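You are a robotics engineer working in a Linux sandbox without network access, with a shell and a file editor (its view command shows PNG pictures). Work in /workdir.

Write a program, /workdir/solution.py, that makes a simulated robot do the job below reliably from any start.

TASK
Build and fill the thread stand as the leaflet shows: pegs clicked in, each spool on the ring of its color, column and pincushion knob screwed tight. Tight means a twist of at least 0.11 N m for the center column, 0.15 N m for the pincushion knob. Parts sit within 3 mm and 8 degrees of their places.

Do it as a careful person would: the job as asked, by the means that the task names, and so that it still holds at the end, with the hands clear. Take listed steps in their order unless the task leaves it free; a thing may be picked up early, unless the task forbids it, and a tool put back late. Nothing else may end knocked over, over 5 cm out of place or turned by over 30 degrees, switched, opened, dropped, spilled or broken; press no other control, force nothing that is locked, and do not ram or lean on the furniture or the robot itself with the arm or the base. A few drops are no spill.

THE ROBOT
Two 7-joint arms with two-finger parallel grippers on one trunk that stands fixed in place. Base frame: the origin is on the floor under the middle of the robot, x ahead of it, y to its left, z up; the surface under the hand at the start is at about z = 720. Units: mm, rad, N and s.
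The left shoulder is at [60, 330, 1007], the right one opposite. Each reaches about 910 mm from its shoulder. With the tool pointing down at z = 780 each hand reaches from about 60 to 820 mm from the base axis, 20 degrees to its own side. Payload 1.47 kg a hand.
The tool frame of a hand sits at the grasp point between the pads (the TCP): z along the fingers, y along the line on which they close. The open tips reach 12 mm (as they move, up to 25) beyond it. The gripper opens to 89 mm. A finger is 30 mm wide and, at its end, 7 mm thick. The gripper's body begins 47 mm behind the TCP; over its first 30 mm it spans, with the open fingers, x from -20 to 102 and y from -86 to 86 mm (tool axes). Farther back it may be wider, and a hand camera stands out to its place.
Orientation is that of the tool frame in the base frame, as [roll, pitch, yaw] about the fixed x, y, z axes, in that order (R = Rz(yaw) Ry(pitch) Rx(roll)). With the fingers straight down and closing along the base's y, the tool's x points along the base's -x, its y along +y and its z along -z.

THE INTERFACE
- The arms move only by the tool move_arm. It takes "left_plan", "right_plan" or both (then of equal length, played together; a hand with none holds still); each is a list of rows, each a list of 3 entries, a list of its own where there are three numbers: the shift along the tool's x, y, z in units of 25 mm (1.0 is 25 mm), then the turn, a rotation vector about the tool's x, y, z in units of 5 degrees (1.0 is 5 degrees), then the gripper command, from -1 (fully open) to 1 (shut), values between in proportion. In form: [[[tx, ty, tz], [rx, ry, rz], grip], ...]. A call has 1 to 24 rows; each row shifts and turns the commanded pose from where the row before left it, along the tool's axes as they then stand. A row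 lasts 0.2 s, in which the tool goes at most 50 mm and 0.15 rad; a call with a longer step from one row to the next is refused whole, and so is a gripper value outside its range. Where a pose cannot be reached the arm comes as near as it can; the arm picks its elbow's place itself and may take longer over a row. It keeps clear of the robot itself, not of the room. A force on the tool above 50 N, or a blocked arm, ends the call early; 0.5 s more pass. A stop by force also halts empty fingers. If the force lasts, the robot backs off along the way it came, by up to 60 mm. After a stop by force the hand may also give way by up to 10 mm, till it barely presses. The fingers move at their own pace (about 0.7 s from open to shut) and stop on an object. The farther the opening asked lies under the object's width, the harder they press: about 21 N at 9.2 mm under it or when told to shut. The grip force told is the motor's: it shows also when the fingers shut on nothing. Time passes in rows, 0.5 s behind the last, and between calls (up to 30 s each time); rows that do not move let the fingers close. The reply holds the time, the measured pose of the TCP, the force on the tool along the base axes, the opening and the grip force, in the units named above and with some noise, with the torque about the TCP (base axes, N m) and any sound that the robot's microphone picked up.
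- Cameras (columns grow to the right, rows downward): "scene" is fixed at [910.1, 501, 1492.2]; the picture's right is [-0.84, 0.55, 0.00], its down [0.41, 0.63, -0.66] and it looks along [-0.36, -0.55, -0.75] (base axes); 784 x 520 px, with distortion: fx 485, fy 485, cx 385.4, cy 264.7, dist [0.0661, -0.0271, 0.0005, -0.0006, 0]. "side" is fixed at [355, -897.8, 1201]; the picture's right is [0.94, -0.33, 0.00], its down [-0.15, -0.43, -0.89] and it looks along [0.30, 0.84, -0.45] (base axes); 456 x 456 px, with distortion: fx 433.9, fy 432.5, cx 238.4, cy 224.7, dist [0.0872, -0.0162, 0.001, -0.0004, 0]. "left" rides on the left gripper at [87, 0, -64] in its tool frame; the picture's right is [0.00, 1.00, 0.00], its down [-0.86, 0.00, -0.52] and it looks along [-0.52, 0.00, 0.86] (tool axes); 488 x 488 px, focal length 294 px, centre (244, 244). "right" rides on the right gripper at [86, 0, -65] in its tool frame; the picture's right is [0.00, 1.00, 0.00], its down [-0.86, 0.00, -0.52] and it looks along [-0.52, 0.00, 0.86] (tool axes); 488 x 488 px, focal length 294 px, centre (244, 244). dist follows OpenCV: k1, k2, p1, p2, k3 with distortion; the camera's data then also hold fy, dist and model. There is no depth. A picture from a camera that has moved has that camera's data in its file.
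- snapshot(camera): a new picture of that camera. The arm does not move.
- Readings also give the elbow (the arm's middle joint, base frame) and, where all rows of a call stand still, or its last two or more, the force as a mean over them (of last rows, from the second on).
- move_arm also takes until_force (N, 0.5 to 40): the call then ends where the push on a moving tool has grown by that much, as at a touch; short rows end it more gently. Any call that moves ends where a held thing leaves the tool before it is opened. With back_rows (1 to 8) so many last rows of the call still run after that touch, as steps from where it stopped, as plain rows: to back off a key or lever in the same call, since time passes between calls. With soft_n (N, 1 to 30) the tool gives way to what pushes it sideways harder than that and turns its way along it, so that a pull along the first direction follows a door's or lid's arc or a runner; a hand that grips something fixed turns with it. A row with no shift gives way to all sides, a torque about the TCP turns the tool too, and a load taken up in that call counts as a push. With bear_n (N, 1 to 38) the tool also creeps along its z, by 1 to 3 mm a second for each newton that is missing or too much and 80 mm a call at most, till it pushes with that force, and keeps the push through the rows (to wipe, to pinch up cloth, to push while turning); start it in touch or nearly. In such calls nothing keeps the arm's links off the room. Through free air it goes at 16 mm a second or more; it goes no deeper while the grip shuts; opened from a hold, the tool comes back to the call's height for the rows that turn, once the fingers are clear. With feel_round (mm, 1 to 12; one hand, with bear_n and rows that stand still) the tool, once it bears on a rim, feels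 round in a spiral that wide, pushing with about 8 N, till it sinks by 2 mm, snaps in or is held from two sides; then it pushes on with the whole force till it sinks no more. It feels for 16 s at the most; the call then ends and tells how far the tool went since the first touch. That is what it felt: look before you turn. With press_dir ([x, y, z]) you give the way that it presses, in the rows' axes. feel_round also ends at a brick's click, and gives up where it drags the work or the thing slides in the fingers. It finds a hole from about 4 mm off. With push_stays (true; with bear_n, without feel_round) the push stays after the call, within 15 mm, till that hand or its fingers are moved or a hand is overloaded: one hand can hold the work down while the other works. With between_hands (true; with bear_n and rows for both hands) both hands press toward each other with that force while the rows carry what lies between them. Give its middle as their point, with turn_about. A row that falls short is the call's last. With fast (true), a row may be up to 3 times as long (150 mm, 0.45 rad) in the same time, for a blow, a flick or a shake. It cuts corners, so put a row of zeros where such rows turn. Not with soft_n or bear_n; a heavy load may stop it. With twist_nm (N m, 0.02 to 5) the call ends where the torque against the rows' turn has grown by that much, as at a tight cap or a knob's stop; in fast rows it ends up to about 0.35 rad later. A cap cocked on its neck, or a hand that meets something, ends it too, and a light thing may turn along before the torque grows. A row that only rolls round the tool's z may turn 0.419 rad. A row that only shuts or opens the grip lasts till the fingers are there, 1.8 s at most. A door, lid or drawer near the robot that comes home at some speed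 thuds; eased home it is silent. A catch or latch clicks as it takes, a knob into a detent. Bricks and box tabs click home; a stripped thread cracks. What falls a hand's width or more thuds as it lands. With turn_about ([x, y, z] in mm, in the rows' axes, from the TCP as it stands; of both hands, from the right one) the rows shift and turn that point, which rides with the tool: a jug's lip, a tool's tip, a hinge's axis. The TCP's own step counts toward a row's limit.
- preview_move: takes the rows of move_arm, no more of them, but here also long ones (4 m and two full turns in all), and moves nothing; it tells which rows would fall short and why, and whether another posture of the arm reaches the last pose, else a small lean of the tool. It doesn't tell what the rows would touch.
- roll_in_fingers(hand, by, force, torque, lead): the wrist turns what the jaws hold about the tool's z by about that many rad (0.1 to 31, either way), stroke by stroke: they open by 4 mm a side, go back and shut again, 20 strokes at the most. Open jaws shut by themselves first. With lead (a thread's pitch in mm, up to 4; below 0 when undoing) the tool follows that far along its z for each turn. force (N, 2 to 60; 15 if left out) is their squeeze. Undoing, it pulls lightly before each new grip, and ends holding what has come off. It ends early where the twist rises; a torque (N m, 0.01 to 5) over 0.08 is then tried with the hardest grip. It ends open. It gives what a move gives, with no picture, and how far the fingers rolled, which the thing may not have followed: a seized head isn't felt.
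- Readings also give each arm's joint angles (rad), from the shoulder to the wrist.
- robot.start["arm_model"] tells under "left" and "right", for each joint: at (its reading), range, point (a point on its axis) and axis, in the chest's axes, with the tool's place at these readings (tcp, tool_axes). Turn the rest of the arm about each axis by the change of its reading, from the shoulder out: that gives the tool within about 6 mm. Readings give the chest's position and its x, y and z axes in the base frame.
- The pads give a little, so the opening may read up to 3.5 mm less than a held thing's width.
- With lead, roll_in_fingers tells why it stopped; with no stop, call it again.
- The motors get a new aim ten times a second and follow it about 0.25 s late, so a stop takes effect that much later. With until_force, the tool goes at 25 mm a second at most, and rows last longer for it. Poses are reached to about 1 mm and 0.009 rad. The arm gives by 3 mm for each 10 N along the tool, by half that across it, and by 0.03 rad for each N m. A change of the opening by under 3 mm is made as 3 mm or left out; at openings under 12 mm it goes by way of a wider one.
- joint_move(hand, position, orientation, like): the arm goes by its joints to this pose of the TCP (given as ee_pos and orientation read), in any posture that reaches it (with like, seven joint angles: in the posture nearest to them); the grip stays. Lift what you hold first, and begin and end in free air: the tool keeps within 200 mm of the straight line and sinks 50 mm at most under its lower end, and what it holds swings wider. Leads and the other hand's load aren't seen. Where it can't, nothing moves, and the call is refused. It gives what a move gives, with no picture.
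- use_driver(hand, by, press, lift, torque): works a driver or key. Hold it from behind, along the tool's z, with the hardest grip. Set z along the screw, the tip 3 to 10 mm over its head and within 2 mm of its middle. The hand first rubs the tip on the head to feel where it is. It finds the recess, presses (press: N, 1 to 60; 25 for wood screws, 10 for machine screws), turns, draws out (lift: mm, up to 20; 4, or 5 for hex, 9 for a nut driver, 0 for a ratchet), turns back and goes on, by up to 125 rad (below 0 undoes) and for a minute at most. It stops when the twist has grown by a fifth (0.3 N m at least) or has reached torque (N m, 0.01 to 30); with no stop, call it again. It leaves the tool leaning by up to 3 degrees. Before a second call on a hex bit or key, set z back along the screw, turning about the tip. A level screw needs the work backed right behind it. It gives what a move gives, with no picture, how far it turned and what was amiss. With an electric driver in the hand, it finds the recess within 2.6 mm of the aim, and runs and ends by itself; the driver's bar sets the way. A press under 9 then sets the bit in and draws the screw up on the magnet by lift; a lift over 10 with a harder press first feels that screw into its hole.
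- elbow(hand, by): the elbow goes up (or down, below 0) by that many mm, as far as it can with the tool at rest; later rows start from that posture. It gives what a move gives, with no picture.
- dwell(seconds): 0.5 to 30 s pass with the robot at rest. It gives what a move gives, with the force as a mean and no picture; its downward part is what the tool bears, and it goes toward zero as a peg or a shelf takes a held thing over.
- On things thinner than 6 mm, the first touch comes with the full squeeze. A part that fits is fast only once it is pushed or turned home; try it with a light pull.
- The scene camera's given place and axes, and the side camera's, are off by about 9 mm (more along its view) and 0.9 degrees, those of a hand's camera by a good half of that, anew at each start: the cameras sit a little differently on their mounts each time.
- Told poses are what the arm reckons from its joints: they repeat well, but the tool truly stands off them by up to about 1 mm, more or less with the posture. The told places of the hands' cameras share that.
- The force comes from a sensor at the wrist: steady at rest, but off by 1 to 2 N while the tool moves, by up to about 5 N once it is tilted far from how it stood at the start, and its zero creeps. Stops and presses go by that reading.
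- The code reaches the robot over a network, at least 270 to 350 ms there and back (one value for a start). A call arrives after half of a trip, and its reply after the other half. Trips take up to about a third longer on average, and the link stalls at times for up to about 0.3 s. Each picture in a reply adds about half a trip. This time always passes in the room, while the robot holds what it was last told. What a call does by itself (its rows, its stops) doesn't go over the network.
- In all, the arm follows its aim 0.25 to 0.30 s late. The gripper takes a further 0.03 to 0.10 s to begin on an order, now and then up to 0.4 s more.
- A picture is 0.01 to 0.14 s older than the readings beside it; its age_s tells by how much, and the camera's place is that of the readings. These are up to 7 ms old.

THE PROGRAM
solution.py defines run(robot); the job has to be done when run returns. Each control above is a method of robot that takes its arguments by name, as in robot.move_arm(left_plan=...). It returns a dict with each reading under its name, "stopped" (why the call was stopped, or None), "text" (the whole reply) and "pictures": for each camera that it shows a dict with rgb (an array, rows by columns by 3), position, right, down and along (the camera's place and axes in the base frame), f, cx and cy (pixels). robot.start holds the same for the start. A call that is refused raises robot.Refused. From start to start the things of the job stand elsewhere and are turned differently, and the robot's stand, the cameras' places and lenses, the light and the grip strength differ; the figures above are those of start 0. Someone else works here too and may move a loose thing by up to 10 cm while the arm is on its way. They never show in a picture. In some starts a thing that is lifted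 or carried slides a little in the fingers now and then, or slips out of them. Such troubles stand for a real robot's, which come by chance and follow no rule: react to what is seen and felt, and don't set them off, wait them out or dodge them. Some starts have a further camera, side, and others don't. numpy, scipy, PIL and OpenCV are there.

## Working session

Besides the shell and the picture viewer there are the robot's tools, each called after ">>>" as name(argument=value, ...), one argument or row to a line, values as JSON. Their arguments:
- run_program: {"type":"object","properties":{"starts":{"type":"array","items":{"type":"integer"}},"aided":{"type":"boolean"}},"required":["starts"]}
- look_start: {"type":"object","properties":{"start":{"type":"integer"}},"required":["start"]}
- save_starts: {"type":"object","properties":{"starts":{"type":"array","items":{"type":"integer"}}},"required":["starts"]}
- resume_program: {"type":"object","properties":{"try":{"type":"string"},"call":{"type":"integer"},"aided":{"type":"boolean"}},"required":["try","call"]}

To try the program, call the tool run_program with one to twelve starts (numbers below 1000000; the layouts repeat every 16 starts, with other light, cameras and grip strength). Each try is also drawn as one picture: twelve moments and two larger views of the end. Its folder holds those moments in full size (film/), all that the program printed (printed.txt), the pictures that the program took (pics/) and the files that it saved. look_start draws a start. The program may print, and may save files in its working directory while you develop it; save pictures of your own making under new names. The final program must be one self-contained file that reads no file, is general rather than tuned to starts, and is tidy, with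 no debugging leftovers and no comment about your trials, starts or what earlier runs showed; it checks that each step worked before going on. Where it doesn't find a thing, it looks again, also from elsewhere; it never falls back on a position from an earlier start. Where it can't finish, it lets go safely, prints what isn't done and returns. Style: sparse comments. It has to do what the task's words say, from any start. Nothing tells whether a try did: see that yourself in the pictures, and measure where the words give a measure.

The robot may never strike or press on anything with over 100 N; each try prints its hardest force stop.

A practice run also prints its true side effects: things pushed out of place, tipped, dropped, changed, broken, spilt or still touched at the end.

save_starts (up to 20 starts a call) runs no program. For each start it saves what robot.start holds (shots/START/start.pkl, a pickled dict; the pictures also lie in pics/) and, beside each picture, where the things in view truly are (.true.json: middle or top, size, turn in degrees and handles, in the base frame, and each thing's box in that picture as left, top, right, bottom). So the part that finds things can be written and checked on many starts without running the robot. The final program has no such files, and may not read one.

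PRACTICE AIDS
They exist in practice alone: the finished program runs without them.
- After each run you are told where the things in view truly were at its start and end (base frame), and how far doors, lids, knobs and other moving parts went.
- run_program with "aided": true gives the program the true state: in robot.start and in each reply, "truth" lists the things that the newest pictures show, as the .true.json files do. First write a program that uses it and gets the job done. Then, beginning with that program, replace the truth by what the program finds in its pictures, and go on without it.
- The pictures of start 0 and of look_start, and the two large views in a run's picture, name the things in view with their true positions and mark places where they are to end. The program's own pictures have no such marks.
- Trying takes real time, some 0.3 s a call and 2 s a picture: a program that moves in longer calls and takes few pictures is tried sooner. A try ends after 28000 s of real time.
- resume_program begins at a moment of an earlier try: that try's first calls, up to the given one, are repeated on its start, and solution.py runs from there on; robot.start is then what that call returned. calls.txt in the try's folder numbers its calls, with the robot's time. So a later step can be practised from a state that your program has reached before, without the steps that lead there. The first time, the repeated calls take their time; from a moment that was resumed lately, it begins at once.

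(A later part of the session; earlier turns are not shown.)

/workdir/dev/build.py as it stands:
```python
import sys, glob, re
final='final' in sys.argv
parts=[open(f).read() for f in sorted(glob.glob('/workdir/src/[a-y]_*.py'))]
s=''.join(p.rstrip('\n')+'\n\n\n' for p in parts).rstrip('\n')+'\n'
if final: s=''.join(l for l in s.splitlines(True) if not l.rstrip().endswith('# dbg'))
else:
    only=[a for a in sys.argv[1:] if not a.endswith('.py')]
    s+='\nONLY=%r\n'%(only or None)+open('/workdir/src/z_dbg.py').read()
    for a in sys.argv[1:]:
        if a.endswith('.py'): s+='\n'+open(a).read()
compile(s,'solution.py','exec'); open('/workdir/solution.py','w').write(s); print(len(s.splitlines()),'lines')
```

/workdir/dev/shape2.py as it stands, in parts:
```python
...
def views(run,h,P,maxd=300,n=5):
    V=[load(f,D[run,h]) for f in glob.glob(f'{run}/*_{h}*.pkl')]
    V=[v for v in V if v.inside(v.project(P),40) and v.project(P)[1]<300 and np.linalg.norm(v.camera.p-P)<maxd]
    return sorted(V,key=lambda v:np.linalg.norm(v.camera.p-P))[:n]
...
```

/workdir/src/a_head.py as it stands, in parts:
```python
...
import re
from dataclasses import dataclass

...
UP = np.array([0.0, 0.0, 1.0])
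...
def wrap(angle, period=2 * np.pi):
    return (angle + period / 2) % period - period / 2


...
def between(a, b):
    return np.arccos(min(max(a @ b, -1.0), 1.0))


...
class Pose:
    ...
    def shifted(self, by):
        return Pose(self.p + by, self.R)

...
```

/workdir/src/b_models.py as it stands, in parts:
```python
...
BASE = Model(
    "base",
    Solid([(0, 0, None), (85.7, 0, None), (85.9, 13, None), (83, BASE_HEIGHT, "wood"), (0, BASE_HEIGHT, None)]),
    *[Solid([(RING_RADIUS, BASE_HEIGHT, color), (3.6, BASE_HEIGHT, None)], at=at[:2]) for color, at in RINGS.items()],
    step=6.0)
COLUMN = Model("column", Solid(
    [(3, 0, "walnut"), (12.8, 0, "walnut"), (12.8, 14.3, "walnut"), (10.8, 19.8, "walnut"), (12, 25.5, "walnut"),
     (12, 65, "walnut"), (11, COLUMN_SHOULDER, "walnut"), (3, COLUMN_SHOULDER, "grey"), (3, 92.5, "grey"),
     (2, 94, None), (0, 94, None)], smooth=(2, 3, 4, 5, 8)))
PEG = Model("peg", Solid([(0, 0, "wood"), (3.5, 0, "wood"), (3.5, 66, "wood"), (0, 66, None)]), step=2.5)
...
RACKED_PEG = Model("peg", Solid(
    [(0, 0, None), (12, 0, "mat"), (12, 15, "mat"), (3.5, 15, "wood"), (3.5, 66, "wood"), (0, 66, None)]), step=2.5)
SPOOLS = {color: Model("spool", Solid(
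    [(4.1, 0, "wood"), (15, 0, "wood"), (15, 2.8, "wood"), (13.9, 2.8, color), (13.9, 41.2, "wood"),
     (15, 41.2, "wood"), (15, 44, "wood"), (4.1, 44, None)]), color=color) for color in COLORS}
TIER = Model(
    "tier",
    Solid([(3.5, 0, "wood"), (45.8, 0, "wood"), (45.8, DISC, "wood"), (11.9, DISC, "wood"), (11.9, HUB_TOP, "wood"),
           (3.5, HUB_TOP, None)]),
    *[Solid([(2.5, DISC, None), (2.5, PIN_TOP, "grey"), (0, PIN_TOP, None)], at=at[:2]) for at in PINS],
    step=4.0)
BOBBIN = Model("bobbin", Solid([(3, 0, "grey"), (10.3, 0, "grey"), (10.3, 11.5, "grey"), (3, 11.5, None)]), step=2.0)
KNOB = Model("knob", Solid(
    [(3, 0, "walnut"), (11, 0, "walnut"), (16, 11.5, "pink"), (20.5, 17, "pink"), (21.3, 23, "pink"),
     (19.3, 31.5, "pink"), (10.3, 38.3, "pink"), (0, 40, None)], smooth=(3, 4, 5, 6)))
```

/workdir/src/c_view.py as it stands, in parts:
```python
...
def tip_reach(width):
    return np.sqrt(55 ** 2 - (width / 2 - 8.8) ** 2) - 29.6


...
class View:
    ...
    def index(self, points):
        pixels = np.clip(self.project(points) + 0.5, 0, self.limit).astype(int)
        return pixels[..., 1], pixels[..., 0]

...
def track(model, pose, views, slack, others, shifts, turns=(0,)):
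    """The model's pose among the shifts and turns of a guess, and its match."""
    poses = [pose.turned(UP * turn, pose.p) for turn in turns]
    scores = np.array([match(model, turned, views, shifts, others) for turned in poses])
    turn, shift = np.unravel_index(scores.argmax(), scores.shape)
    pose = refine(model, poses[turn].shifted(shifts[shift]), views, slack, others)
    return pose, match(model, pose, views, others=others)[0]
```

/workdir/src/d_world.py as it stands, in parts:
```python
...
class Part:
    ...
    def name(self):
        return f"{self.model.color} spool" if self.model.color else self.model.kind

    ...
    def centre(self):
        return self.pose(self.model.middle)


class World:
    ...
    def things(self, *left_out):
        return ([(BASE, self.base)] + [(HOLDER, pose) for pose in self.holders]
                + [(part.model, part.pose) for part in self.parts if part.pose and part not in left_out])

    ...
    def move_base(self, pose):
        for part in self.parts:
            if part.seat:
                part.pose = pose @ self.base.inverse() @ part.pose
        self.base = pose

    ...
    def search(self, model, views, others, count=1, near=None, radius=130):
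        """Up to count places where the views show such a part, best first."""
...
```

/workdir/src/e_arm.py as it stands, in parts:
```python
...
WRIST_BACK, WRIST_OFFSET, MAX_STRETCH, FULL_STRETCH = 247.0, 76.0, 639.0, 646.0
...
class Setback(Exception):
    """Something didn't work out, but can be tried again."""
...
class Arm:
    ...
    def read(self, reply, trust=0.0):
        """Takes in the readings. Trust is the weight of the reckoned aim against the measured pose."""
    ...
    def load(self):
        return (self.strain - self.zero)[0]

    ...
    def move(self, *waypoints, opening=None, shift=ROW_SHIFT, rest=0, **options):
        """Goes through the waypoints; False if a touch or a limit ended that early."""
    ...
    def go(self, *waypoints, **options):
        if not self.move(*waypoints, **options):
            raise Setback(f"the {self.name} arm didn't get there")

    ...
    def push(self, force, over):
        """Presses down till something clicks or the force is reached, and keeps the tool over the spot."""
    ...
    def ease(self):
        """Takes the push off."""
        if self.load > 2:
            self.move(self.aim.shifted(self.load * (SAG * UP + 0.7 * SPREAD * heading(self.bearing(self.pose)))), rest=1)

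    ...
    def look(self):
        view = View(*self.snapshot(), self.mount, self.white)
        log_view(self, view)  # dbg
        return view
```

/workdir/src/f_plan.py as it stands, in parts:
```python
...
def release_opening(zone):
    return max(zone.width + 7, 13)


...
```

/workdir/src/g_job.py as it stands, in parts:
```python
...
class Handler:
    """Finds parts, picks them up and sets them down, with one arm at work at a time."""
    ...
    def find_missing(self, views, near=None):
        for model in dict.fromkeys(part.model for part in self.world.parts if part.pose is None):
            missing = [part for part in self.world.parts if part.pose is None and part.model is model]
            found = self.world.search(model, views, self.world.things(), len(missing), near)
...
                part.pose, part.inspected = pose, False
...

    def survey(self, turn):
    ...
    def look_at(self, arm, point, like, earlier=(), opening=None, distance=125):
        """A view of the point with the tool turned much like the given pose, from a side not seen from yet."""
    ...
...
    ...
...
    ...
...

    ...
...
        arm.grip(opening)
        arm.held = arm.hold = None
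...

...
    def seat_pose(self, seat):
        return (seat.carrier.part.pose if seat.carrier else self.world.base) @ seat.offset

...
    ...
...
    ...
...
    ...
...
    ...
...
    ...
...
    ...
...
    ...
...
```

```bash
        if np.linalg.norm(arm.pose.p - self.home(arm).p) > 30:
            self.travel(arm, self.home(arm))

    def make_way(self, arm):
        for other in self.arms:
            if other is not arm:
                self.park(other)

    def take_up_posture(self, arm, pose):
        angles = Rotation.from_matrix(pose.R).as_euler("xyz")
        try:
            arm.read(self.robot.joint_move(hand=arm.name, position=pose.p.tolist(), orientation=angles.tolist(),
                                           like=EASY_POSTURE + [arm.winding(pose) - 3.0]))
        except self.robot.Refused:
            log("joint_move refused")  # dbg
            arm.go(pose)

    def untangle(self, arm):
        """Goes up and home, into a posture that leaves all joints room."""
        log("untangle", arm.joints)  # dbg
        arm.move(arm.drawn_in(arm.aim.shifted(UP * max(975 - arm.aim.p[2], 0))))
        self.take_up_posture(arm, self.home(arm))

    def travel(self, arm, goal, opening=None):
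        for _ in range(2):
            held = arm.held and arm.held.model
            waypoints = route(arm, Room(self.world, arm.held), arm.aim, goal, max(arm.width, opening or 0), held, arm.hold)
            if arm.move(*waypoints, opening=opening, rest=1):
                return
            if arm.reply["stopped"]:
                break
            self.untangle(arm)
        raise Setback(f"the {arm.name} arm didn't get there")

    # ---- looking

    @staticmethod
    def survey_poses(arm, turn):
        spots = [(470, 430), (660, 400), (660, 110), (470, 110)]
        if turn % 2:
            return [arm.drawn_in(arm.facing([x + 30, (y - 60) * arm.side, 950], 1.7)) for x, y in spots]
        return [arm.facing([x, y * arm.side, 985], 0.35, -0.15 * (x > 600)) for x, y in spots]

    def get_bearings(self):
        """Calibrates both hand cameras on the base's rings and maps the table."""
        for arm in self.arms:
            self.take_up_posture(arm, self.survey_poses(arm, 0)[0])
        seen = []
        for arm in self.arms:
            for turn in range(3):
                shots = []
                for pose in self.survey_poses(arm, turn):
                    arm.go(pose, opening=FULL_OPEN, rest=1)
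                    shots.append(arm.snapshot())
                arm.white = mat_shade([picture["rgb"] for picture, _, _ in shots])
                views = [View(*shot, arm.mount, arm.white) for shot in shots if arm.white is not None]
                for view in views: log_view(arm, view)  # dbg
                result = self.calibrate(arm, views)
                if result:
                    break
            else:
                raise Trouble("the base isn't to be seen")
            arm.mount, base = result
            log("mount", arm.mount.round(3), base.p.round(2), base.yaw)  # dbg
            for view in views:
                view.correct(arm.mount)
            seen += views
            arm.go(self.home(arm))
        world = self.world = World(base, seen)
        world.holders = [pose for pose, _ in world.search(RACKED_PEG, seen, world.things(), 6)]
        world.parts = [Part(PEG, pose) for pose in world.holders + [None] * (6 - len(world.holders))]
        world.parts += [Part(model) for model in [*SPOOLS.values(), KNOB, COLUMN, TIER] + [BOBBIN] * 4]
        self.find_missing(seen)

    @staticmethod
    def calibrate(arm, views):
        z = TABLE_GUESS + MAT_THICKNESS + BASE_HEIGHT
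        base, rings = max((spot_rings(view, z) for view in views), key=lambda sight: len(sight[1]), default=(0, {}))
        if not rings:
            return None
        views = list(views)
        for distance, winding, pitch in [(190, 0.35, -0.3), (230, 1.0, 0), (190, 1.7, 0), (200, 2.4, 0.1),
                                         (190, 3.1, 0.35)]:
            pose = arm.facing(base.p, winding, pitch)
            pose = pose.shifted(BASE_HEIGHT * UP - pose.R @ (LENS + distance * np.array([-0.52, 0, 0.86])))
            arm.go(arm.drawn_in(pose.shifted(UP * max(base.p[2] + 115 - pose.p[2], 0))), rest=1)
            views.append(arm.look())
        return calibrate(views, z)

    def find_missing(self, views, near=None):
        for model in dict.fromkeys(part.model for part in self.world.parts if part.pose is None):
            missing = [part for part in self.world.parts if part.pose is None and part.model is model]
            found = self.world.search(model, views, self.world.things(), len(missing), near)
            for part, (pose, _) in zip(missing, found):
                part.pose, part.inspected = pose, False
                log("found", part.name, pose(model.middle).round(1), round(np.degrees(pose.tilt)), round(_, 2))  # dbg

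    def survey(self, turn):
        views = []
        for arm in self.arms:
            self.make_way(arm)
            for pose in self.survey_poses(arm, turn):
                self.travel(arm, pose, FULL_OPEN)
                views.append(arm.look())
        self.find_missing(views)

    def look_at(self, arm, point, like, earlier=(), opening=None, distance=125):
        """A view of the point with the tool turned much like the given pose, from a side not seen from yet."""
        room, held = Room(self.world, arm.held).around(point, 450), arm.held and arm.held.model
        width = max(arm.width if opening is None else opening, 0)
        sights = [unit(view.camera.p - point) for view in earlier]
        others = [thing for thing in self.world.things(arm.held) if np.linalg.norm(thing[1].local(point)[:2]) > 5]
        options = []
        for turn, pitch, x, back in itertools.product((0, 0.6, -0.6, 1.3, -1.3, 2.2, -2.2), (0, 0.25, -0.25, 0.5, -0.5),
                                                      (75, 45, 15), (0, 35, 80)):
            R = rot(UP * turn) @ like.R @ rot([0, pitch, 0])
            pose = Pose(point - R @ [x, 0, LENS[2] + distance + back], R)
            sight = unit(pose(LENS) - point)
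            cost = 0.5 * abs(turn) + 1.5 * abs(pitch) + back / 100 + 1.5 * between(sight, UP) * (not sights)
            cost += sum(5 * max(0.55 - between(sight, other), 0) for other in sights)
            if R[2, 2] < -0.6 and sight[2] > 0.6 and arm.reaches(pose) and (x > 40 or not held):
                options.append((cost, pose))
        for _, pose in sorted(options, key=lambda option: option[0]):
            if room.clearance(pose, width, held, arm.hold) > 9 and not any(
                    model.hides(at.local(point[None]), at.local(pose(LENS)))[0] for model, at in others):
                self.travel(arm, pose, opening)
                return arm.look()
        raise Setback("there is no place to look from")

    def look_for(self, part, arm, spot):
        """Searches round the spot for a part that has gone astray."""
        part.pose, views = None, []
        point = np.r_[spot[:2], self.world.ground(spot) + 10]
        like = arm.facing(point, np.clip(arm.winding(arm.pose), 0.8, 5))
        for _ in range(2):
            views.append(self.look_at(arm, point, like, views, FULL_OPEN, 200))
        self.find_missing(views, point)

    def measure(self, part, views):
        """Updates a loose part from close views, the newest last. False if it isn't near where it was."""
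        model, others, holder = part.model, self.world.things(part), self.world.holder_of(part.pose)
        if model is PEG and holder:
            others = [thing for thing in others if thing[1] is not holder]
            pose, score = track(RACKED_PEG, part.pose, views, [5, 5, 0.3, 0.006, 0.006, 0.1], others, grid(5))
        else:
            pose, score = self.world.settle(model, part.pose, views, others)
            if model is KNOB or score < 0.45:
                pose, score = max([(pose, score)] + self.world.search(model, views, others, 1, part.centre, 5),
                                  key=lambda hit: hit[1])
        newest = match(model, pose, views[-1:], others=others)[0]
        log("measure", part.name, pose(model.middle).round(1), "moved", (pose(model.middle) - part.centre).round(1), "tilt", round(np.degrees(pose.tilt), 1), round(score, 2), round(newest, 2))  # dbg
        if min(score, newest) < 0.25:
            return False
        part.pose, part.inspected = pose, True
        return True

    # ---- picking up

    def ways(self, part, goal, depth):
        """Plans that take the part to the goal, then plans that bring it where it is easier to take."""
        model, world = part.model, self.world
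        if min(pose.tilt for pose in either_way_up(part)) < (0.05 if part.inspected else 0.12):
            pitches = SMALL_PITCHES[:1 if model in (COLUMN, KNOB) else 4 if model.height < 30 else 5]
            yield from ((plan, True) for plan in plans(self.arms, world, part, [goal], pitches, 12, depth + 5))
        spots = free_spots(world, part, self.arms, goal.p)
        stands = world.empty_holders() if model is PEG else [standing(spot, part.pose.yaw) for spot in spots]
        yield from ((plan, False) for plan in plans(self.arms, world, part, stands, SMALL_PITCHES + WIDE_PITCHES, 10))
        if part.pose.tilt > 0.5:
            lying = rest_poses(model)[1:]
            rests = [pose.shifted(spot) for spot in spots[:2] for pose in lying[::max(len(lying) // 6, 1)]]
            yield from ((plan, False) for plan in plans(self.arms, world, part, rests, LYING_PITCHES, 7))

    def choose(self, parts, goal, depth):
        for part in parts:
            for plan, final in self.ways(part, goal, depth):
                arm = plan.arm
                self.make_way(arm)
                if abs(arm.joints[2]) > 1.3:
                    self.untangle(arm)
                log("plan", part.name, arm.name, "final" * final, "pitch", round(np.degrees(plan.grasp.pitch)), "w", plan.grasp.zone.width, "depth", round(plan.grasp.depth, 1), "open", plan.opening, arm.coords(plan.pick).round(1), arm.coords(plan.place).round(1))  # dbg
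                if arm.could(plan.pick.shifted(60 * UP), plan.pick, plan.place.shifted(30 * UP), plan.place):
                    self.plan = plan
                    return part, final
        raise Trouble(f"there is no way to take the {parts[0].name}")

    def pick(self, part, final):
        plan = self.plan
        arm, zone = plan.arm, plan.grasp.zone
        part.pose = plan.start
        point = part.pose(UP * zone.height)
        like = plan.pick if plan.pick.axis[2] < -0.8 else plan.pick.turned(0.5 * swing(plan.pick.axis, -UP), point)
        views = [self.look_at(arm, point, like, opening=max(plan.opening, 60))]
        self.follow(part, views)
        overlap = ((plan.pick(UP * tip_reach(zone.width)) - part.pose(part.model.hull)) @ plan.pick.axis).max()
        self.travel(arm, plan.pick.shifted(-plan.pick.axis * min(overlap + 12, 45)))
        self.follow(part, views + [arm.look()])
        if final and part.pose.tilt > 0.05:
            raise Setback(f"the {part.name} stands askew")
        arm.go(plan.pick.shifted(-plan.pick.axis * min(overlap + 6, 40)), opening=plan.opening, rest=2)
        if not arm.move(plan.pick, until_force=6):
            log("early touch", arm.pose.local(plan.pick.p).round(1))  # dbg
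            if np.linalg.norm(arm.pose.p - plan.pick.p) > 2.5:
                self.give_up_pick(part)
            arm.go(arm.pose.shifted(-1.5 * arm.pose.axis))
        arm.grip(0)
        log("gripped", arm.width, arm.pose.local(part.pose(UP * zone.height)).round(1))  # dbg
        if not self.holding():
            self.give_up_pick(part)
        hold = arm.pose.inverse() @ part.pose
        gripped = hold(UP * zone.height)
        arm.hold = hold.turned(swing(hold.axis, unit(hold.axis * [1, 0, 1])), gripped).shifted([0, -gripped[1], 0])
        arm.held, part.misses = part, ()
        spindle = part.pose.local(Room(self.world, part).points)
        lift = 8 + spindle[(np.hypot(*spindle[:, :2].T) < 5) & (spindle[:, 2] < 70), 2].max(initial=16)
        arm.go(arm.aim.shifted(UP * lift), shift=12)

    def follow(self, part, views):
        """Fits the pick to where the views show the part."""
        plan, model = self.plan, part.model
        if not self.measure(part, views):
            spot, part.pose = part.centre, None
            self.find_missing(views[-1:], spot)
            if part.pose is None:
                self.look_for(part, plan.arm, spot)
            raise Setback(f"the {part.name} wasn't where it had been seen")
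        if between(part.pose.axis, plan.start.axis) > 0.07 or np.linalg.norm(part.centre - plan.start(model.middle)) > 12:
            raise Setback(f"the {part.name} lay otherwise than it had seemed")
        frame = plan.start if model is TIER else part.pose
        spin = (frame.inverse() @ plan.pick @ plan.grasp.tool(0).inverse()).yaw
        plan.start, plan.pick = part.pose, part.pose @ plan.grasp.tool(spin)
        lacking = 0.9 - Room(self.world, part).headroom(plan.pick, plan.grasp.zone.width)
        plan.pick = plan.pick.shifted(-plan.pick.axis * max(lacking, 0))

    def give_up_pick(self, part):
        part.misses += (self.plan.pick,)
        self.let_go(self.plan.opening, -40 * self.plan.pick.axis)
        raise Setback(f"the fingers missed the {part.name}")

    def holding(self):
        return 0.7 * self.plan.grasp.zone.width < self.plan.arm.width < self.plan.grasp.zone.width + 3

    def check_hold(self, views):
        """Measures how the part sits in the fingers, in which it may have slid."""
        arm = self.plan.arm
        if not self.holding():
            raise Setback(f"the {arm.held.name} slipped out")
        model, views = arm.held.model, [view.from_tool() for view in views]
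        still = refine(model, arm.hold, views, [1, 1, 0.1, 0.015, 0.005, 0.02])
        slides = (np.arange(3, 26)[:, None, None] * (-UP @ arm.pose.R * [1, 0, 1]) + grid(1)).reshape(-1, 3)
        slid, score = track(model, arm.hold, views[-1:], [1.5, 1, 2, 0.015, 0.06, 0.02], (), slides)
        log("in hand", (still.p - arm.hold.p).round(1), (still.axis - arm.hold.axis).round(3), match(model, still, views[-1:]).round(2), "slid", (slid.p - arm.hold.p).round(1), (slid.axis - arm.hold.axis).round(2), round(score, 2))  # dbg
        arm.hold = slid if score > match(model, still, views[-1:])[0] + 0.15 else still

    # ---- setting down

    def placing(self, goal, place):
        """The tool pose near the given one that puts the held part at the goal."""
        arm = self.plan.arm
        held = place @ arm.hold
        place = place.turned(swing(held.axis, goal.axis), held.p)
        if arm.held.model is TIER:
            place = place.turned(UP * wrap(goal.yaw - held.yaw, np.pi / 2), held.p)
        return place.shifted(goal.p - held.p)

    def let_go(self, opening, way):
        arm = self.plan.arm
        arm.grip(opening)
        arm.held = arm.hold = None
        arm.move(arm.aim.shifted(way), shift=20, rest=1)

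    def set_down(self, goal, place):
        arm, zone = self.plan.arm, self.plan.grasp.zone
        part = arm.held
        depth = HOLDER.height if part.model is PEG and goal.tilt < 0.5 else 0
        self.travel(arm, self.placing(goal, place).shifted((depth + 22) * UP))
        self.check_hold([arm.look()])
        place = self.placing(goal, place)
        arm.go(place.shifted((depth + 6) * UP), rest=1)
        arm.tare()
        arm.sink(place.p[2] - 6)
        if depth and arm.pose.p[2] > place.p[2] + 10:
            arm.feel()
        log("set down", (arm.pose.p - place.p).round(1))  # dbg
        part.pose = goal.shifted((arm.pose.p - place.p) * [1, 1, 0])
        self.let_go(release_opening(zone) + 4, 40 * UP)

    def free_hand(self):
        """Puts back what a setback has left in the hand, or looks for it if it has fallen."""
        arm = self.plan and self.plan.arm
        if arm and arm.held:
            arm.move(rest=3)
            if self.holding():
                self.set_down(self.plan.start, self.plan.pick)
            else:
                part, spot = arm.held, arm.pose(arm.hold(arm.held.model.middle))
                part.pose = None
                self.let_go(self.plan.opening, 20 * UP)
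                self.look_for(part, arm, spot)


# ---------------------------------------------------------------- building the stand

TWIST = 0.21
LEVEL = [4, 4, 0.1, 1e-4, 1e-4, 0.1]
KNOB_GRASP_HEIGHT = 136.0


@dataclass(eq=False)
class Seat:
    """Where a part belongs: a pose on the base or the tier, which it reaches by sliding down over some depth."""
    name: str
    model: Model
    offset: Pose
    depth: float
    carrier: object = None
    part: Part = None


def leaflet_steps():
    shoulder = BASE_HEIGHT + COLUMN_SHOULDER
    rod = COLUMN.height - COLUMN_SHOULDER
    tier = Seat("bobbin tier", TIER, standing(UP * shoulder, np.radians(15)), rod)
    return [
        Seat("center column", COLUMN, standing(UP * BASE_HEIGHT), STUD_TOP - BASE_HEIGHT),
        *[Seat(f"peg at {color}", PEG, standing(at - UP * PEG_DEPTH), PEG_DEPTH) for color, at in RINGS.items()],
        *[Seat(f"{color} spool", SPOOLS[color], standing(at), PEG.height - PEG_DEPTH) for color, at in RINGS.items()],
        tier,
        *[Seat(f"bobbin {i + 1}", BOBBIN, standing(at), PIN_TOP - DISC, tier) for i, at in enumerate(PINS)],
        Seat("pincushion knob", KNOB, standing(UP * HUB_TOP), rod - HUB_TOP, tier),
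    ]


class Builder(Handler):
    """Brings each part to its seat and makes it fast there."""

    def seat_pose(self, seat):
        return (seat.carrier.part.pose if seat.carrier else self.world.base) @ seat.offset

    def locate(self, model, pose, views, reach):
        """The pose of the base or the tier, which may have been pushed or turned; None if the views don't show it."""
        arm = self.plan.arm
        others = [thing for thing in self.world.things(arm.held) if thing[1] is not pose]
        others += [(arm.held.model, arm.pose @ arm.hold)] if arm.held else []
        found, score = track(model, pose, views, LEVEL, others, grid(3))
        for radius, enough in ((6, 0.55), (reach, 0.35)):
            if score < enough:
                wider = track(model, pose, views, LEVEL, others, grid(radius, 1 + radius / 60), np.arange(-0.5, 0.5, 0.04))
                log("wider", radius, round(score, 2), round(wider[1], 2))  # dbg
                found, score = max((found, score), wider, key=lambda hit: hit[1])
        log("carrier", model.kind, found.p.round(1), round(np.degrees(found.yaw), 1), round(score, 2))  # dbg
        return standing([*found.p[:2], pose.p[2]], found.yaw) if score > 0.3 else None

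    def measure_carrier(self, seat, views):
        base = self.locate(BASE, self.world.base, views, 105)
        if base:
            self.world.move_base(base)
        if not seat.carrier:
            return bool(base)
        tier = seat.carrier.part
        pose = self.locate(TIER, tier.pose, views, 12)
        if pose:
            for part in self.world.parts:
                if part.seat and part.seat.carrier:
                    part.pose = pose @ part.seat.offset
            tier.pose = pose
        return bool(pose)

    def line_up(self, seat):
        """Brings the held part just over the mouth of its seat."""
        plan, mouth = self.plan, UP * seat.depth
        arm, views = plan.arm, []
        for _ in range(3):
            views.append(self.look_at(arm, self.seat_pose(seat)(mouth), plan.place, views))
            if self.measure_carrier(seat, views[-1:]):
                break
        else:
            raise Setback("the stand isn't where it was")
        views = views[-1:]
        if np.linalg.norm(self.seat_pose(seat).p - plan.goal.p) > 8:
            plan.goal = self.seat_pose(seat)
            room = Room(self.world, arm.held).around(plan.goal.p)
            plan.place = best_place(arm, room, seat.model, plan.goal, plan.grasp, arm.winding(plan.place), seat.depth + 5)[1]
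            if plan.place is None:
                raise Setback("the stand has moved out of this grasp's reach")
        self.check_hold(views)
        self.travel(arm, self.placing(self.seat_pose(seat), plan.place).shifted(mouth + 9 * UP))
        views.append(arm.look())
        self.check_hold(views)
        if not self.measure_carrier(seat, views):
            raise Setback("the stand has moved")
        plan.goal = self.seat_pose(seat)
        plan.place = self.placing(plan.goal, plan.place)
        if seat.model in (COLUMN, KNOB) and (between(plan.place.axis, -UP) > 0.04 or abs(arm.hold.p[0]) > 3.5):
            raise Setback(f"the {seat.name} sits askew in the fingers")
        arm.go(plan.place.shifted(mouth + 3 * UP), rest=1)
        arm.fine(plan.place.shifted(mouth + 3 * UP))
        arm.tare()

    def slide_on(self, seat):
        """Lowers the held part into its seat, feeling for the way in; False if there was none."""
        arm, place, over = self.plan.arm, self.plan.place, self.plan.arm.aim

        def entered():
            log("at", (arm.pose.p - place.p).round(1), round(arm.load, 1))  # dbg
            return arm.pose.p[2] - place.p[2] < seat.depth - 3.5

        entered()  # dbg
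        if seat.model is BOBBIN:
            # The tier turns too easily for a search that rubs on its pins.
            for aside in [np.zeros(3)] + [1.2 * heading(i * np.pi / 3) for i in range(6)]:
                if aside.any():
                    arm.go(arm.aim.shifted(3 * UP), over.shifted(aside), rest=1)
                arm.sink(place.p[2] - 1.5, 2)
                if entered():
                    return True
            return False
        arm.sink(place.p[2] - 2, 4)
        if not entered():
            return arm.feel() | entered()
        if seat.depth > 20 and arm.pose.p[2] > place.p[2] + 2:
            arm.sink(place.p[2] - 2)
            entered()  # dbg
        return True

    def screw(self, seat):
        arm = self.plan.arm
        for _ in range(6):
            arm.read(self.robot.roll_in_fingers(hand=arm.name, by=31, force=ROLL_FORCE[seat.model.kind], torque=0.05, lead=1.0))
            arm.opening = arm.width
            if arm.reply["stopped"]:
                if self.tighten(seat):
                    return
                arm.grip(release_opening(self.plan.grasp.zone))
        raise Trouble(f"the {seat.name} doesn't come tight")

    def tighten(self, seat):
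        """Turns on by small steps, pressing the base onto the mat so that it doesn't turn along."""
        arm = self.plan.arm
        arm.unwind(1.5 * arm.side)
        dev_peek(self, seat)  # dbg
        arm.tare()
        arm.grip(0)
        arm.push(6, arm.pose.p)
        for _ in range(7):
            if arm.twist > TWIST - 0.015:
                break
            arm.roll(np.clip((TWIST - arm.twist) / 0.7, 0.04, 0.2), 0.07)
        tight = arm.twist > TWIST - 0.035
        log("twist", round(arm.twist, 2), round(arm.load, 1))  # dbg
        arm.ease()
        return tight

    def draw_near(self):
        """Slides the base a little toward the shoulder if the knob's seat would be out of easy reach."""
        arm = self.plan.arm
        excess = arm.stretch(arm.facing(self.world.base.p + KNOB_GRASP_HEIGHT * UP, 1.5)) - MAX_STRETCH
        if excess > 0:
            shift = -excess * heading(arm.bearing(arm.pose))
            arm.move(arm.aim.shifted(shift), shift=3, rest=1)
            self.world.move_base(self.world.base.shifted(shift))

    def press_in(self, top):
        """Presses on a peg's top with the shut fingers."""
        arm = self.plan.arm
        over = arm.aim.shifted(top + 14 * UP - arm.aim(UP * tip_reach(0)))
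        arm.go(over, opening=0, rest=4)
        arm.fine(over)
        arm.tare()
        arm.sink(over.p[2] - 16)
        arm.push(26, over.p)
        arm.ease()
        arm.go(over.shifted(12 * UP), opening=30, rest=2)

    def seated(self, part, seat):
        """Looks whether the part sits in its seat, from a second and third side if in doubt."""
        arm, model = self.plan.arm, seat.model
        views = [arm.look()]
        while True:
            self.measure_carrier(seat, views)
            goal = self.seat_pose(seat)
            part.pose, score = track(model, goal, views, [0.5, 0.5, 2, 0.005, 0.005, 0.1], self.world.things(part),
                                     np.arange(-1, seat.depth + 3)[:, None] * UP)
            log("placed", seat.name, (part.pose.p - goal.p).round(1), round(np.degrees(part.pose.yaw - goal.yaw), 1), round(score, 2))  # dbg
            if score > 0.35 and np.linalg.norm(part.pose.p - goal.p) < 2.5:
                return True
            if len(views) == 3:
                return False
            views.append(self.look_at(arm, goal(UP * model.height), arm.aim, views, 60))

    def fit(self, part, seat):
        plan, model = self.plan, seat.model
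        arm, clicks = plan.arm, plan.arm.clicks
        for _ in range(3):
            self.line_up(seat)
            if self.slide_on(seat):
                break
            arm.go(arm.aim.shifted(12 * UP))
        else:
            raise Setback(f"the {part.name} doesn't go on")
        if model in (COLUMN, KNOB):
            arm.held, part.pose = None, plan.goal
            self.screw(seat)
            if model is COLUMN:
                self.draw_near()
        elif model is PEG and arm.clicks == clicks:
            arm.push(12, plan.place.p)
            log("pushed", (arm.pose.p - plan.place.p).round(1), round(arm.load, 1), arm.clicks - clicks)  # dbg
            arm.ease()
        part.pose = self.seat_pose(seat)
        top = part.pose(UP * model.height)
        self.let_go(release_opening(plan.grasp.zone), UP * (top - arm.pose(UP * tip_reach(arm.width)) + 25))
        if model is PEG and arm.clicks == clicks:
            self.press_in(top)
        if not (model is PEG and arm.clicks > clicks or self.seated(part, seat)):
            if model in (COLUMN, KNOB):
                raise Trouble(f"the {seat.name} is tight but not down")
            raise Setback(f"the {part.name} isn't in its place")
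        part.seat, seat.part = seat, part
        part.pose = self.seat_pose(seat)

    def candidates(self, seat):
        """The loose parts that suit the seat, the handiest first."""
        loose = [part for part in self.world.parts if part.model is seat.model and not part.seat]
        for turn in range(1, 4):
            if any(part.pose for part in loose):
                side = (self.seat_pose(seat).p - self.world.base.p)[1]
                offsets = {part: (part.centre - self.world.base.p)[1] for part in loose if part.pose}
                return sorted(offsets, key=lambda part: (len(part.misses), offsets[part] * side < 0, abs(offsets[part])))
            self.survey(turn)
        raise Trouble(f"no {loose[0].name} is to be found")

    def fill(self, seat):
        for _ in range(12):
            try:
                self.free_hand()
                part, final = self.choose(self.candidates(seat), self.seat_pose(seat), seat.depth)
                self.pick(part, final)
                if final:
                    self.fit(part, seat)
                    return
                self.set_down(self.plan.goal, self.plan.place)
            except Setback as setback:
                print(f"{seat.name}: {setback}")
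                log("SETBACK", setback)  # dbg
        raise Trouble("it failed too often")

    def clear_hands(self):
        for arm in self.arms:
            try:
                self.free_hand()
                arm.grip(max(arm.width + 6, 13))
                self.park(arm) if self.world else arm.go(self.home(arm))
            except Setback as setback:
                print(setback)


ROLL_FORCE = {"column": 10, "knob": 7}


def run(robot):
    builder, seats = Builder(robot), leaflet_steps()
    try:
        builder.get_bearings()
        for seat in seats:
            log("=====", seat.name)  # dbg
            if dev_skip(seat): continue  # dbg
            builder.fill(seat)
    except (Trouble, Setback, robot.Refused) as trouble:
        print(f"Stopped: {trouble}.")
        log_error()  # dbg
    except Exception: log_error()  # dbg
    builder.clear_hands()
    undone = [seat.name for seat in seats if not seat.part]
    print("Not done: " + ", ".join(undone) if undone else "The thread stand is built and filled.")
E
python3 - <<'E'
s=open('/workdir/src/z_dbg.py').read()
s=s.replace("'F',arm.force,'T',arm.torque,","'F',np.array(r[h+'_ft_force']),'T',r[h+'_wrist_torque'][2],").replace("Job","Handler")
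s=s[:s.index("def dev_strip")]+'''def dev_peek(job,seat):
    log('peek'); job.measure_carrier(seat,[job.plan.arm.look()])
'''
open('/workdir/src/z_dbg.py','w').write(s)
E
python3 dev/build.py; python3 -m pyflakes solution.py 2>&1 | head
```

```text
1755 lines
python3.13: No module named pyflakes
```

```bash
cd /workdir; cat > dev/ed.py <<'E'
def sub(f,*pairs):
    f='/workdir/src/'+f; s=open(f).read()
    for a,b in zip(pairs[::2],pairs[1::2]):
        assert s.count(a)==1,(f,a,s.count(a))
        s=s.replace(a,b)
    open(f,'w').write(s)
def cut(f,a,b,new):
    f='/workdir/src/'+f; s=open(f).read(); assert s.count(a)==1,(a,s.count(a)); i=s.index(a); j=s.index(b,i+1) if b else len(s)
    open(f,'w').write(s[:i]+new+s[j:])
E
python3 - <<'E'
import sys; sys.path.insert(0,'/workdir/dev')
from ed import *
cut('g_job.py','    def measure_carrier(','    def line_up(','''    def measure_base(self, views):
        pose = self.locate(BASE, self.world.base, views, 105)
        if pose:
            self.world.move_base(pose)
        return bool(pose)

    def measure_tier(self, tier, views):
        pose = self.locate(TIER, tier.pose, views, 12)
        if pose:
            tier.pose = pose
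            for part in self.world.parts:
                if part.seat and part.seat.carrier:
                    part.pose = self.seat_pose(part.seat)
        return bool(pose)

    def measure_carrier(self, seat, views):
        if not seat.carrier:
            return self.measure_base(views)
        tier = seat.carrier.part
        return self.measure_tier(tier, views) or self.measure_base(views) and self.measure_tier(tier, views)

''')
cut('g_job.py','        if model in (COLUMN, KNOB):\n            arm.held, part.pose','    def candidates(','''        if model in SCREW_SQUEEZE:
            arm.held, part.pose = None, plan.goal
            self.screw(seat)
            if model is COLUMN:
                self.draw_near()
        elif model is PEG and arm.clicks == clicks:
            arm.push(12, plan.place.p)
            log("pushed", (arm.pose.p - plan.place.p).round(1), round(arm.load, 1), arm.clicks - clicks)  # dbg
            arm.ease()
        part.pose = self.seat_pose(seat)
        top = part.pose(UP * model.height)
        self.let_go(release_opening(plan.grasp.zone), UP * (top - arm.pose(UP * tip_reach(arm.width)) + 25))
        if model is PEG and arm.clicks == clicks:
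            self.press_in(top)
        if not (model is PEG and arm.clicks > clicks or self.seated(part, seat)):
            raise (Trouble if model in SCREW_SQUEEZE else Setback)(f"the {part.name} isn't in its place")
        part.pose, part.seat, seat.part = self.seat_pose(seat), seat, part

''')
cut('g_job.py','        views = [arm.look()]\n        while True:','    def fit(','''        views = [arm.look()]
        for more in (True, True, False):
            self.measure_carrier(seat, views)
            goal = self.seat_pose(seat)
            part.pose, score = track(model, goal, views, [0.5, 0.5, 2, 0.005, 0.005, 0.1], self.world.things(part),
                                     np.arange(-1, seat.depth + 3)[:, None] * UP)
            turn = wrap(part.pose.yaw - goal.yaw) * (model is TIER)
            log("placed", seat.name, (part.pose.p - goal.p).round(1), round(np.degrees(turn), 1), round(score, 2))  # dbg
            if score > 0.35 and np.linalg.norm(part.pose.p - goal.p) < 2.5 and abs(turn) < 0.09:
                return True
            if more:
                with suppress(Setback):
                    views.append(self.look_at(arm, goal(UP * model.height), arm.aim, views, 60))
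        return False

''')
sub('g_job.py',
'ROLL_FORCE = {"column": 10, "knob": 7}\n\n\n','',
'TWIST = 0.21\n','TWIST = 0.21\nSCREW_SQUEEZE = {COLUMN: 10, KNOB: 7}\n',
'''            arm.read(self.robot.roll_in_fingers(hand=arm.name, by=31, force=ROLL_FORCE[seat.model.kind], torque=0.05, lead=1.0))
''','''            arm.read(self.robot.roll_in_fingers(hand=arm.name, by=31, force=SCREW_SQUEEZE[seat.model], torque=0.05,
                                                lead=1.0))
''',
'if seat.model in (COLUMN, KNOB) and (between','if seat.model in SCREW_SQUEEZE and (between',
'        overlap = ((plan','        dip = ((plan','min(overlap + 12, 45)','min(dip + 12, 45)','min(overlap + 6, 40)','min(dip + 6, 40)',
'''        arm.go(arm.aim.shifted(UP * lift), shift=12)
''','''        arm.move(arm.aim.shifted(UP * lift), shift=12)
        if not self.holding():
            raise Setback(f"the {part.name} slipped out")
''',
'1.5)) - MAX_STRETCH\n','1.5)) - MAX_STRETCH + 4\n')
sub('a_head.py','from dataclasses','from contextlib import suppress\nfrom dataclasses')
sub('z_dbg.py',"job.measure_carrier(seat,[job.plan.arm.look()])","v=[job.plan.arm.look()]; job.locate(BASE,job.world.base,v,6); seat.carrier and job.locate(TIER,seat.carrier.part.pose,v,6)")
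E
cat dev/t2.py | head -30; cat > dev/t4.py <<'E'
import sys; sys.path.insert(0,'dev')
from t2 import *
for f in sorted(glob.glob('/workdir/src/[e-g]_*.py')): exec(compile(open(f).read(),f,'exec'))
log=log_reply=lambda *a:None
Arm.could=lambda *a:True; Handler.make_way=lambda *a:None
class R: start=pickle.load(open('shots/0/start.pkl','rb'))
def setup(s):
    run=f'runs/005_start{s}'; j=Builder(R)
    fn=f'tmp/w{s}.pkl'; w,V,B=survey(run); j.world=w
    w.holders=[p for p,_ in w.search(RACKED_PEG,V,w.things(),6)]
    w.parts=[Part(PEG,p) for p in w.holders]+[Part(m) for m in [*SPOOLS.values(),KNOB,COLUMN,TIER]+[BOBBIN]*4]
    if os.path.exists(fn):
        for p,q in zip(w.parts,pickle.load(open(fn,'rb'))): p.pose=Pose(*q)
    j.find_missing(V); pickle.dump([(p.pose.p,p.pose.R) for p in w.parts],open(fn,'wb')); return j,V
if __name__=='__main__':
  for s in sys.argv[1:]:
    j,V=setup(s); print('START',s,j.world.base.p.round())
    for seat in leaflet_steps():
        out=''
        for k in range(4):
            t=time.time()
            try: part,final=j.choose(j.candidates(seat),j.seat_pose(seat),seat.depth)
            except Trouble as e: out+=str(e); part=j.candidates(seat)[0]; break
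            plan=j.plan; a=plan.arm; out+=' | %s p%d w%d d%.0f o%d t%d/%d %.0fs'%(a.name[0],round(np.degrees(plan.grasp.pitch)),plan.grasp.zone.width,plan.grasp.depth,plan.opening,np.degrees(between(plan.pick.axis,-UP)),np.degrees(between(plan.place.axis,-UP)),time.time()-t)
            if not final: out+=' from %s to %s'%(part.centre.round(),plan.goal.p[:2].round())
            part.pose=plan.goal
            if final: break
        part.pose=j.seat_pose(seat); part.seat=seat; seat.part=part
        if 'from' in out or 'no way' in out or ' p0 ' not in out and '-v' in os.environ.get('V',''): print(' ',seat.name,out)
E
(python3 dev/t4.py 1 4 5 7 > tmp/a.txt 2>&1 &  python3 dev/t4.py 8 11 12 15 > tmp/b.txt 2>&1; wait); cat tmp/a.txt tmp/b.txt | sed 's/  */ /g'
```

```text
import sys; sys.path.insert(0,'dev')
from lib import *
def survey(run):
    V=[];B={}
    for h in ('left','right'):
        C=[load(f'{run}/cal_{h}{k}.pkl',False) for k in range(5)]; S=[load(f'{run}/survey_{h}{k}.pkl',False) for k in range(4)]
        m,B[h]=calibrate(C+S,742)
        for v in S: v.correct(m)
        V+=S
    return World(B['right'],V),V,B
if __name__=='__main__':
  ims=[]
  for s in sys.argv[2:]:
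    run=f'runs/005_start{s}'; t=time.time(); w,V,B=survey(run)
    print(s,'base',w.base.p.round(1),B['left'].p.round(1),'mat',(w.mat.p-w.base.p).round(1),w.mat_size.round(),round(np.degrees(w.mat.yaw),1),'leaf',(w.leaflet.p-w.base.p).round(1),round(w.leaflet_width),round(np.degrees(w.leaflet.yaw),1),'t%.1f'%(time.time()-t))
    T=list({(t['name'],tuple(t['centre'])):t for v in V for t in v.truth}.values()); out=''
    for m,n in [(k,1) for k in SPOOLS.values()]+[(KNOB,1),(COLUMN,1),(BOBBIN,4),(TIER,1),(PEG,6)]:
        t=time.time(); F=w.search(m,V,w.things(),n+1); out+=' %s(%.0fs):'%(m.color or m.kind,time.time()-t)
        for i,(p,sc) in enumerate(F):
            c=p(m.middle); tt=[t for t in T if m.kind in t['name'].split()[-1]]; t=min(tt,key=lambda t:np.linalg.norm(c-t['centre'])) if tt else None
            e=np.linalg.norm(c-t['centre']) if t else 99
            out+=' %s%.2f'%('EXTRA'*(i>=n),sc)+('/%.1f'%e if e<30 else '')+('/%d:%d'%(np.degrees(p.tilt),t['tilt'] if e<30 else -1) if p.tilt>.04 or (e<30 and t['tilt']>2) else '')
            if i<n: w.parts.append(Part(m,p))
            if i>=n or m in (KNOB,COLUMN,TIER) or p.tilt>.04: ims.append(draw(m,p,closest_views(V,c)[0],150,'%s %.2f'%(s,sc)))
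        if len(F)<n: out+=' MISSING'
    print(out)
  sheet(ims,sys.argv[1],12)
START 1 [645. -14. 725.]
 center column | r p78 w24 d3 o33 t17/78 1s from [ 809. -231. 732.] to [505. -94.] | r p0 w24 d12 o38 t0/0 1s
 bobbin tier | l p28 w23 d3 o37 t28/27 0s from [861. 288. 731.] to [705. 346.] | l p0 w23 d4 o37 t0/0 0s
 bobbin 1 | l p0 w20 d4 o34 t19/0 0s from [469. 277. 729.] to [645. 186.] | l p0 w20 d4 o34 t0/0 0s
 pincushion knob | r p0 w42 d10 o56 t40/0 0s from [ 672. -242. 746.] to [ 665. -274.] | r p0 w42 d10 o56 t0/0 0s
START 4 [ 645. -116. 725.]
 center column | l p78 w24 d3 o38 t16/78 1s from [737. 82. 738.] to [ 505. -155.] | r p0 w24 d12 o38 t0/0 3s
 orange spool | l p-36 w30 d2 o44 t53/36 1s from [451. 21. 734.] to [625. 45.] | r p0 w30 d12 o44 t0/0 1s
 green spool | l p-36 w30 d2 o44 t53/36 0s from [ 440. -347. 734.] to [ 505. -195.] | r p0 w30 d12 o44 t0/0 2s
 bobbin tier | l p21 w23 d3 o37 t17/21 0s from [814. 170. 734.] to [625. 45.] | r p0 w23 d4 o37 t0/0 0s
 pincushion knob | r p-5 w42 d6 o56 t59/4 0s from [ 745. -502. 745.] to [ 665. -415.] | r p0 w42 d10 o56 t0/0 0s
START 5 [695. -17. 725.]
 center column there is no way to take the column
 green spool | l p0 w30 d12 o44 t13/0 1s from [512. -48. 742.] to [554. -96.] | r p10 w30 d12 o44 t10/10 17s
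 pincushion knob | r p10 w42 d10 o56 t12/10 1s from [ 802. -230. 745.] to [ 714. -236.] | r p0 w42 d10 o56 t0/0 0s
START 7 [696. 35. 726.]
 center column | r p-45 w24 d2 o38 t45/45 1s from [ 740. -140. 740.] to [553. -86.] | l p0 w24 d12 o38 t0/0 3s
 pincushion knob | r p90 w42 d10 o56 t26/25 1s from [ 853. -260. 739.] to [557. -55.] | r p70 w42 d9 o56 t5/70 3s from [573. -46. 746.] to [573. 14.] | l p0 w42 d10 o56 t0/0 2s
START 8 [644. 85. 726.]
 center column | r p78 w24 d6 o38 t13/78 2s from [676. -60. 738.] to [503. 65.] | l p0 w24 d12 o38 t0/0 1s
 purple spool | r p-36 w30 d3 o44 t53/36 1s from [450. 189. 735.] to [503. 165.] | l p0 w30 d12 o44 t0/0 1s
 pincushion knob | r p21 w42 d4 o56 t20/21 0s from [ 846. -193. 740.] to [523. 5.] | l p0 w42 d10 o56 t0/0 2s
START 11 [647. -17. 726.]
 center column | r p-75 w24 d3 o33 t13/15 1s from [769. -19. 736.] to [ 747. -172.] | r p-45 w24 d0 o38 t45/45 1s from [ 706. -195. 738.] to [506. -96.] | r p0 w24 d12 o38 t0/0 1s
 red spool | l p-36 w30 d2 o44 t53/36 1s from [ 444. -183. 735.] to [506. -96.] | r p0 w30 d12 o44 t0/0 1s
 pincushion knob | r p90 w42 d10 o56 t26/25 1s from [ 806. -368. 738.] to [ 650. -245.] | r p70 w42 d10 o56 t5/70 1s from [ 666. -236. 746.] to [ 706. -275.] | r p0 w42 d10 o56 t0/0 0s
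START 12 [645. -17. 726.]
 center column there is no way to take the column
 purple spool | l p-36 w30 d2 o44 t53/36 1s from [440. 89. 735.] to [503. 64.] | l p0 w30 d12 o44 t0/0 1s
 pincushion knob | r p-5 w42 d8 o56 t59/5 1s from [ 676. -200. 746.] to [ 664. -236.] | r p0 w42 d10 o56 t0/0 0s
START 15 [646. 85. 726.]
 center column | l p85 w6 d3 o15 t26/85 1s from [762. -94. 738.] to [505. -36.] | l p0 w24 d12 o38 t0/0 1s
 red spool | l p70 w30 d6 o44 t20/70 3s from [444. -22. 735.] to [505. -36.] | r p0 w30 d12 o44 t0/0 1s
 pincushion knob | r p-5 w42 d4 o56 t59/4 0s from [ 756. -271. 746.] to [525. 4.] | l p0 w42 d10 o56 t0/0 2s
```

```bash
cd /workdir; python3 dev/build.py column yellow tier bobbin knob
```

```text
1762 lines
```

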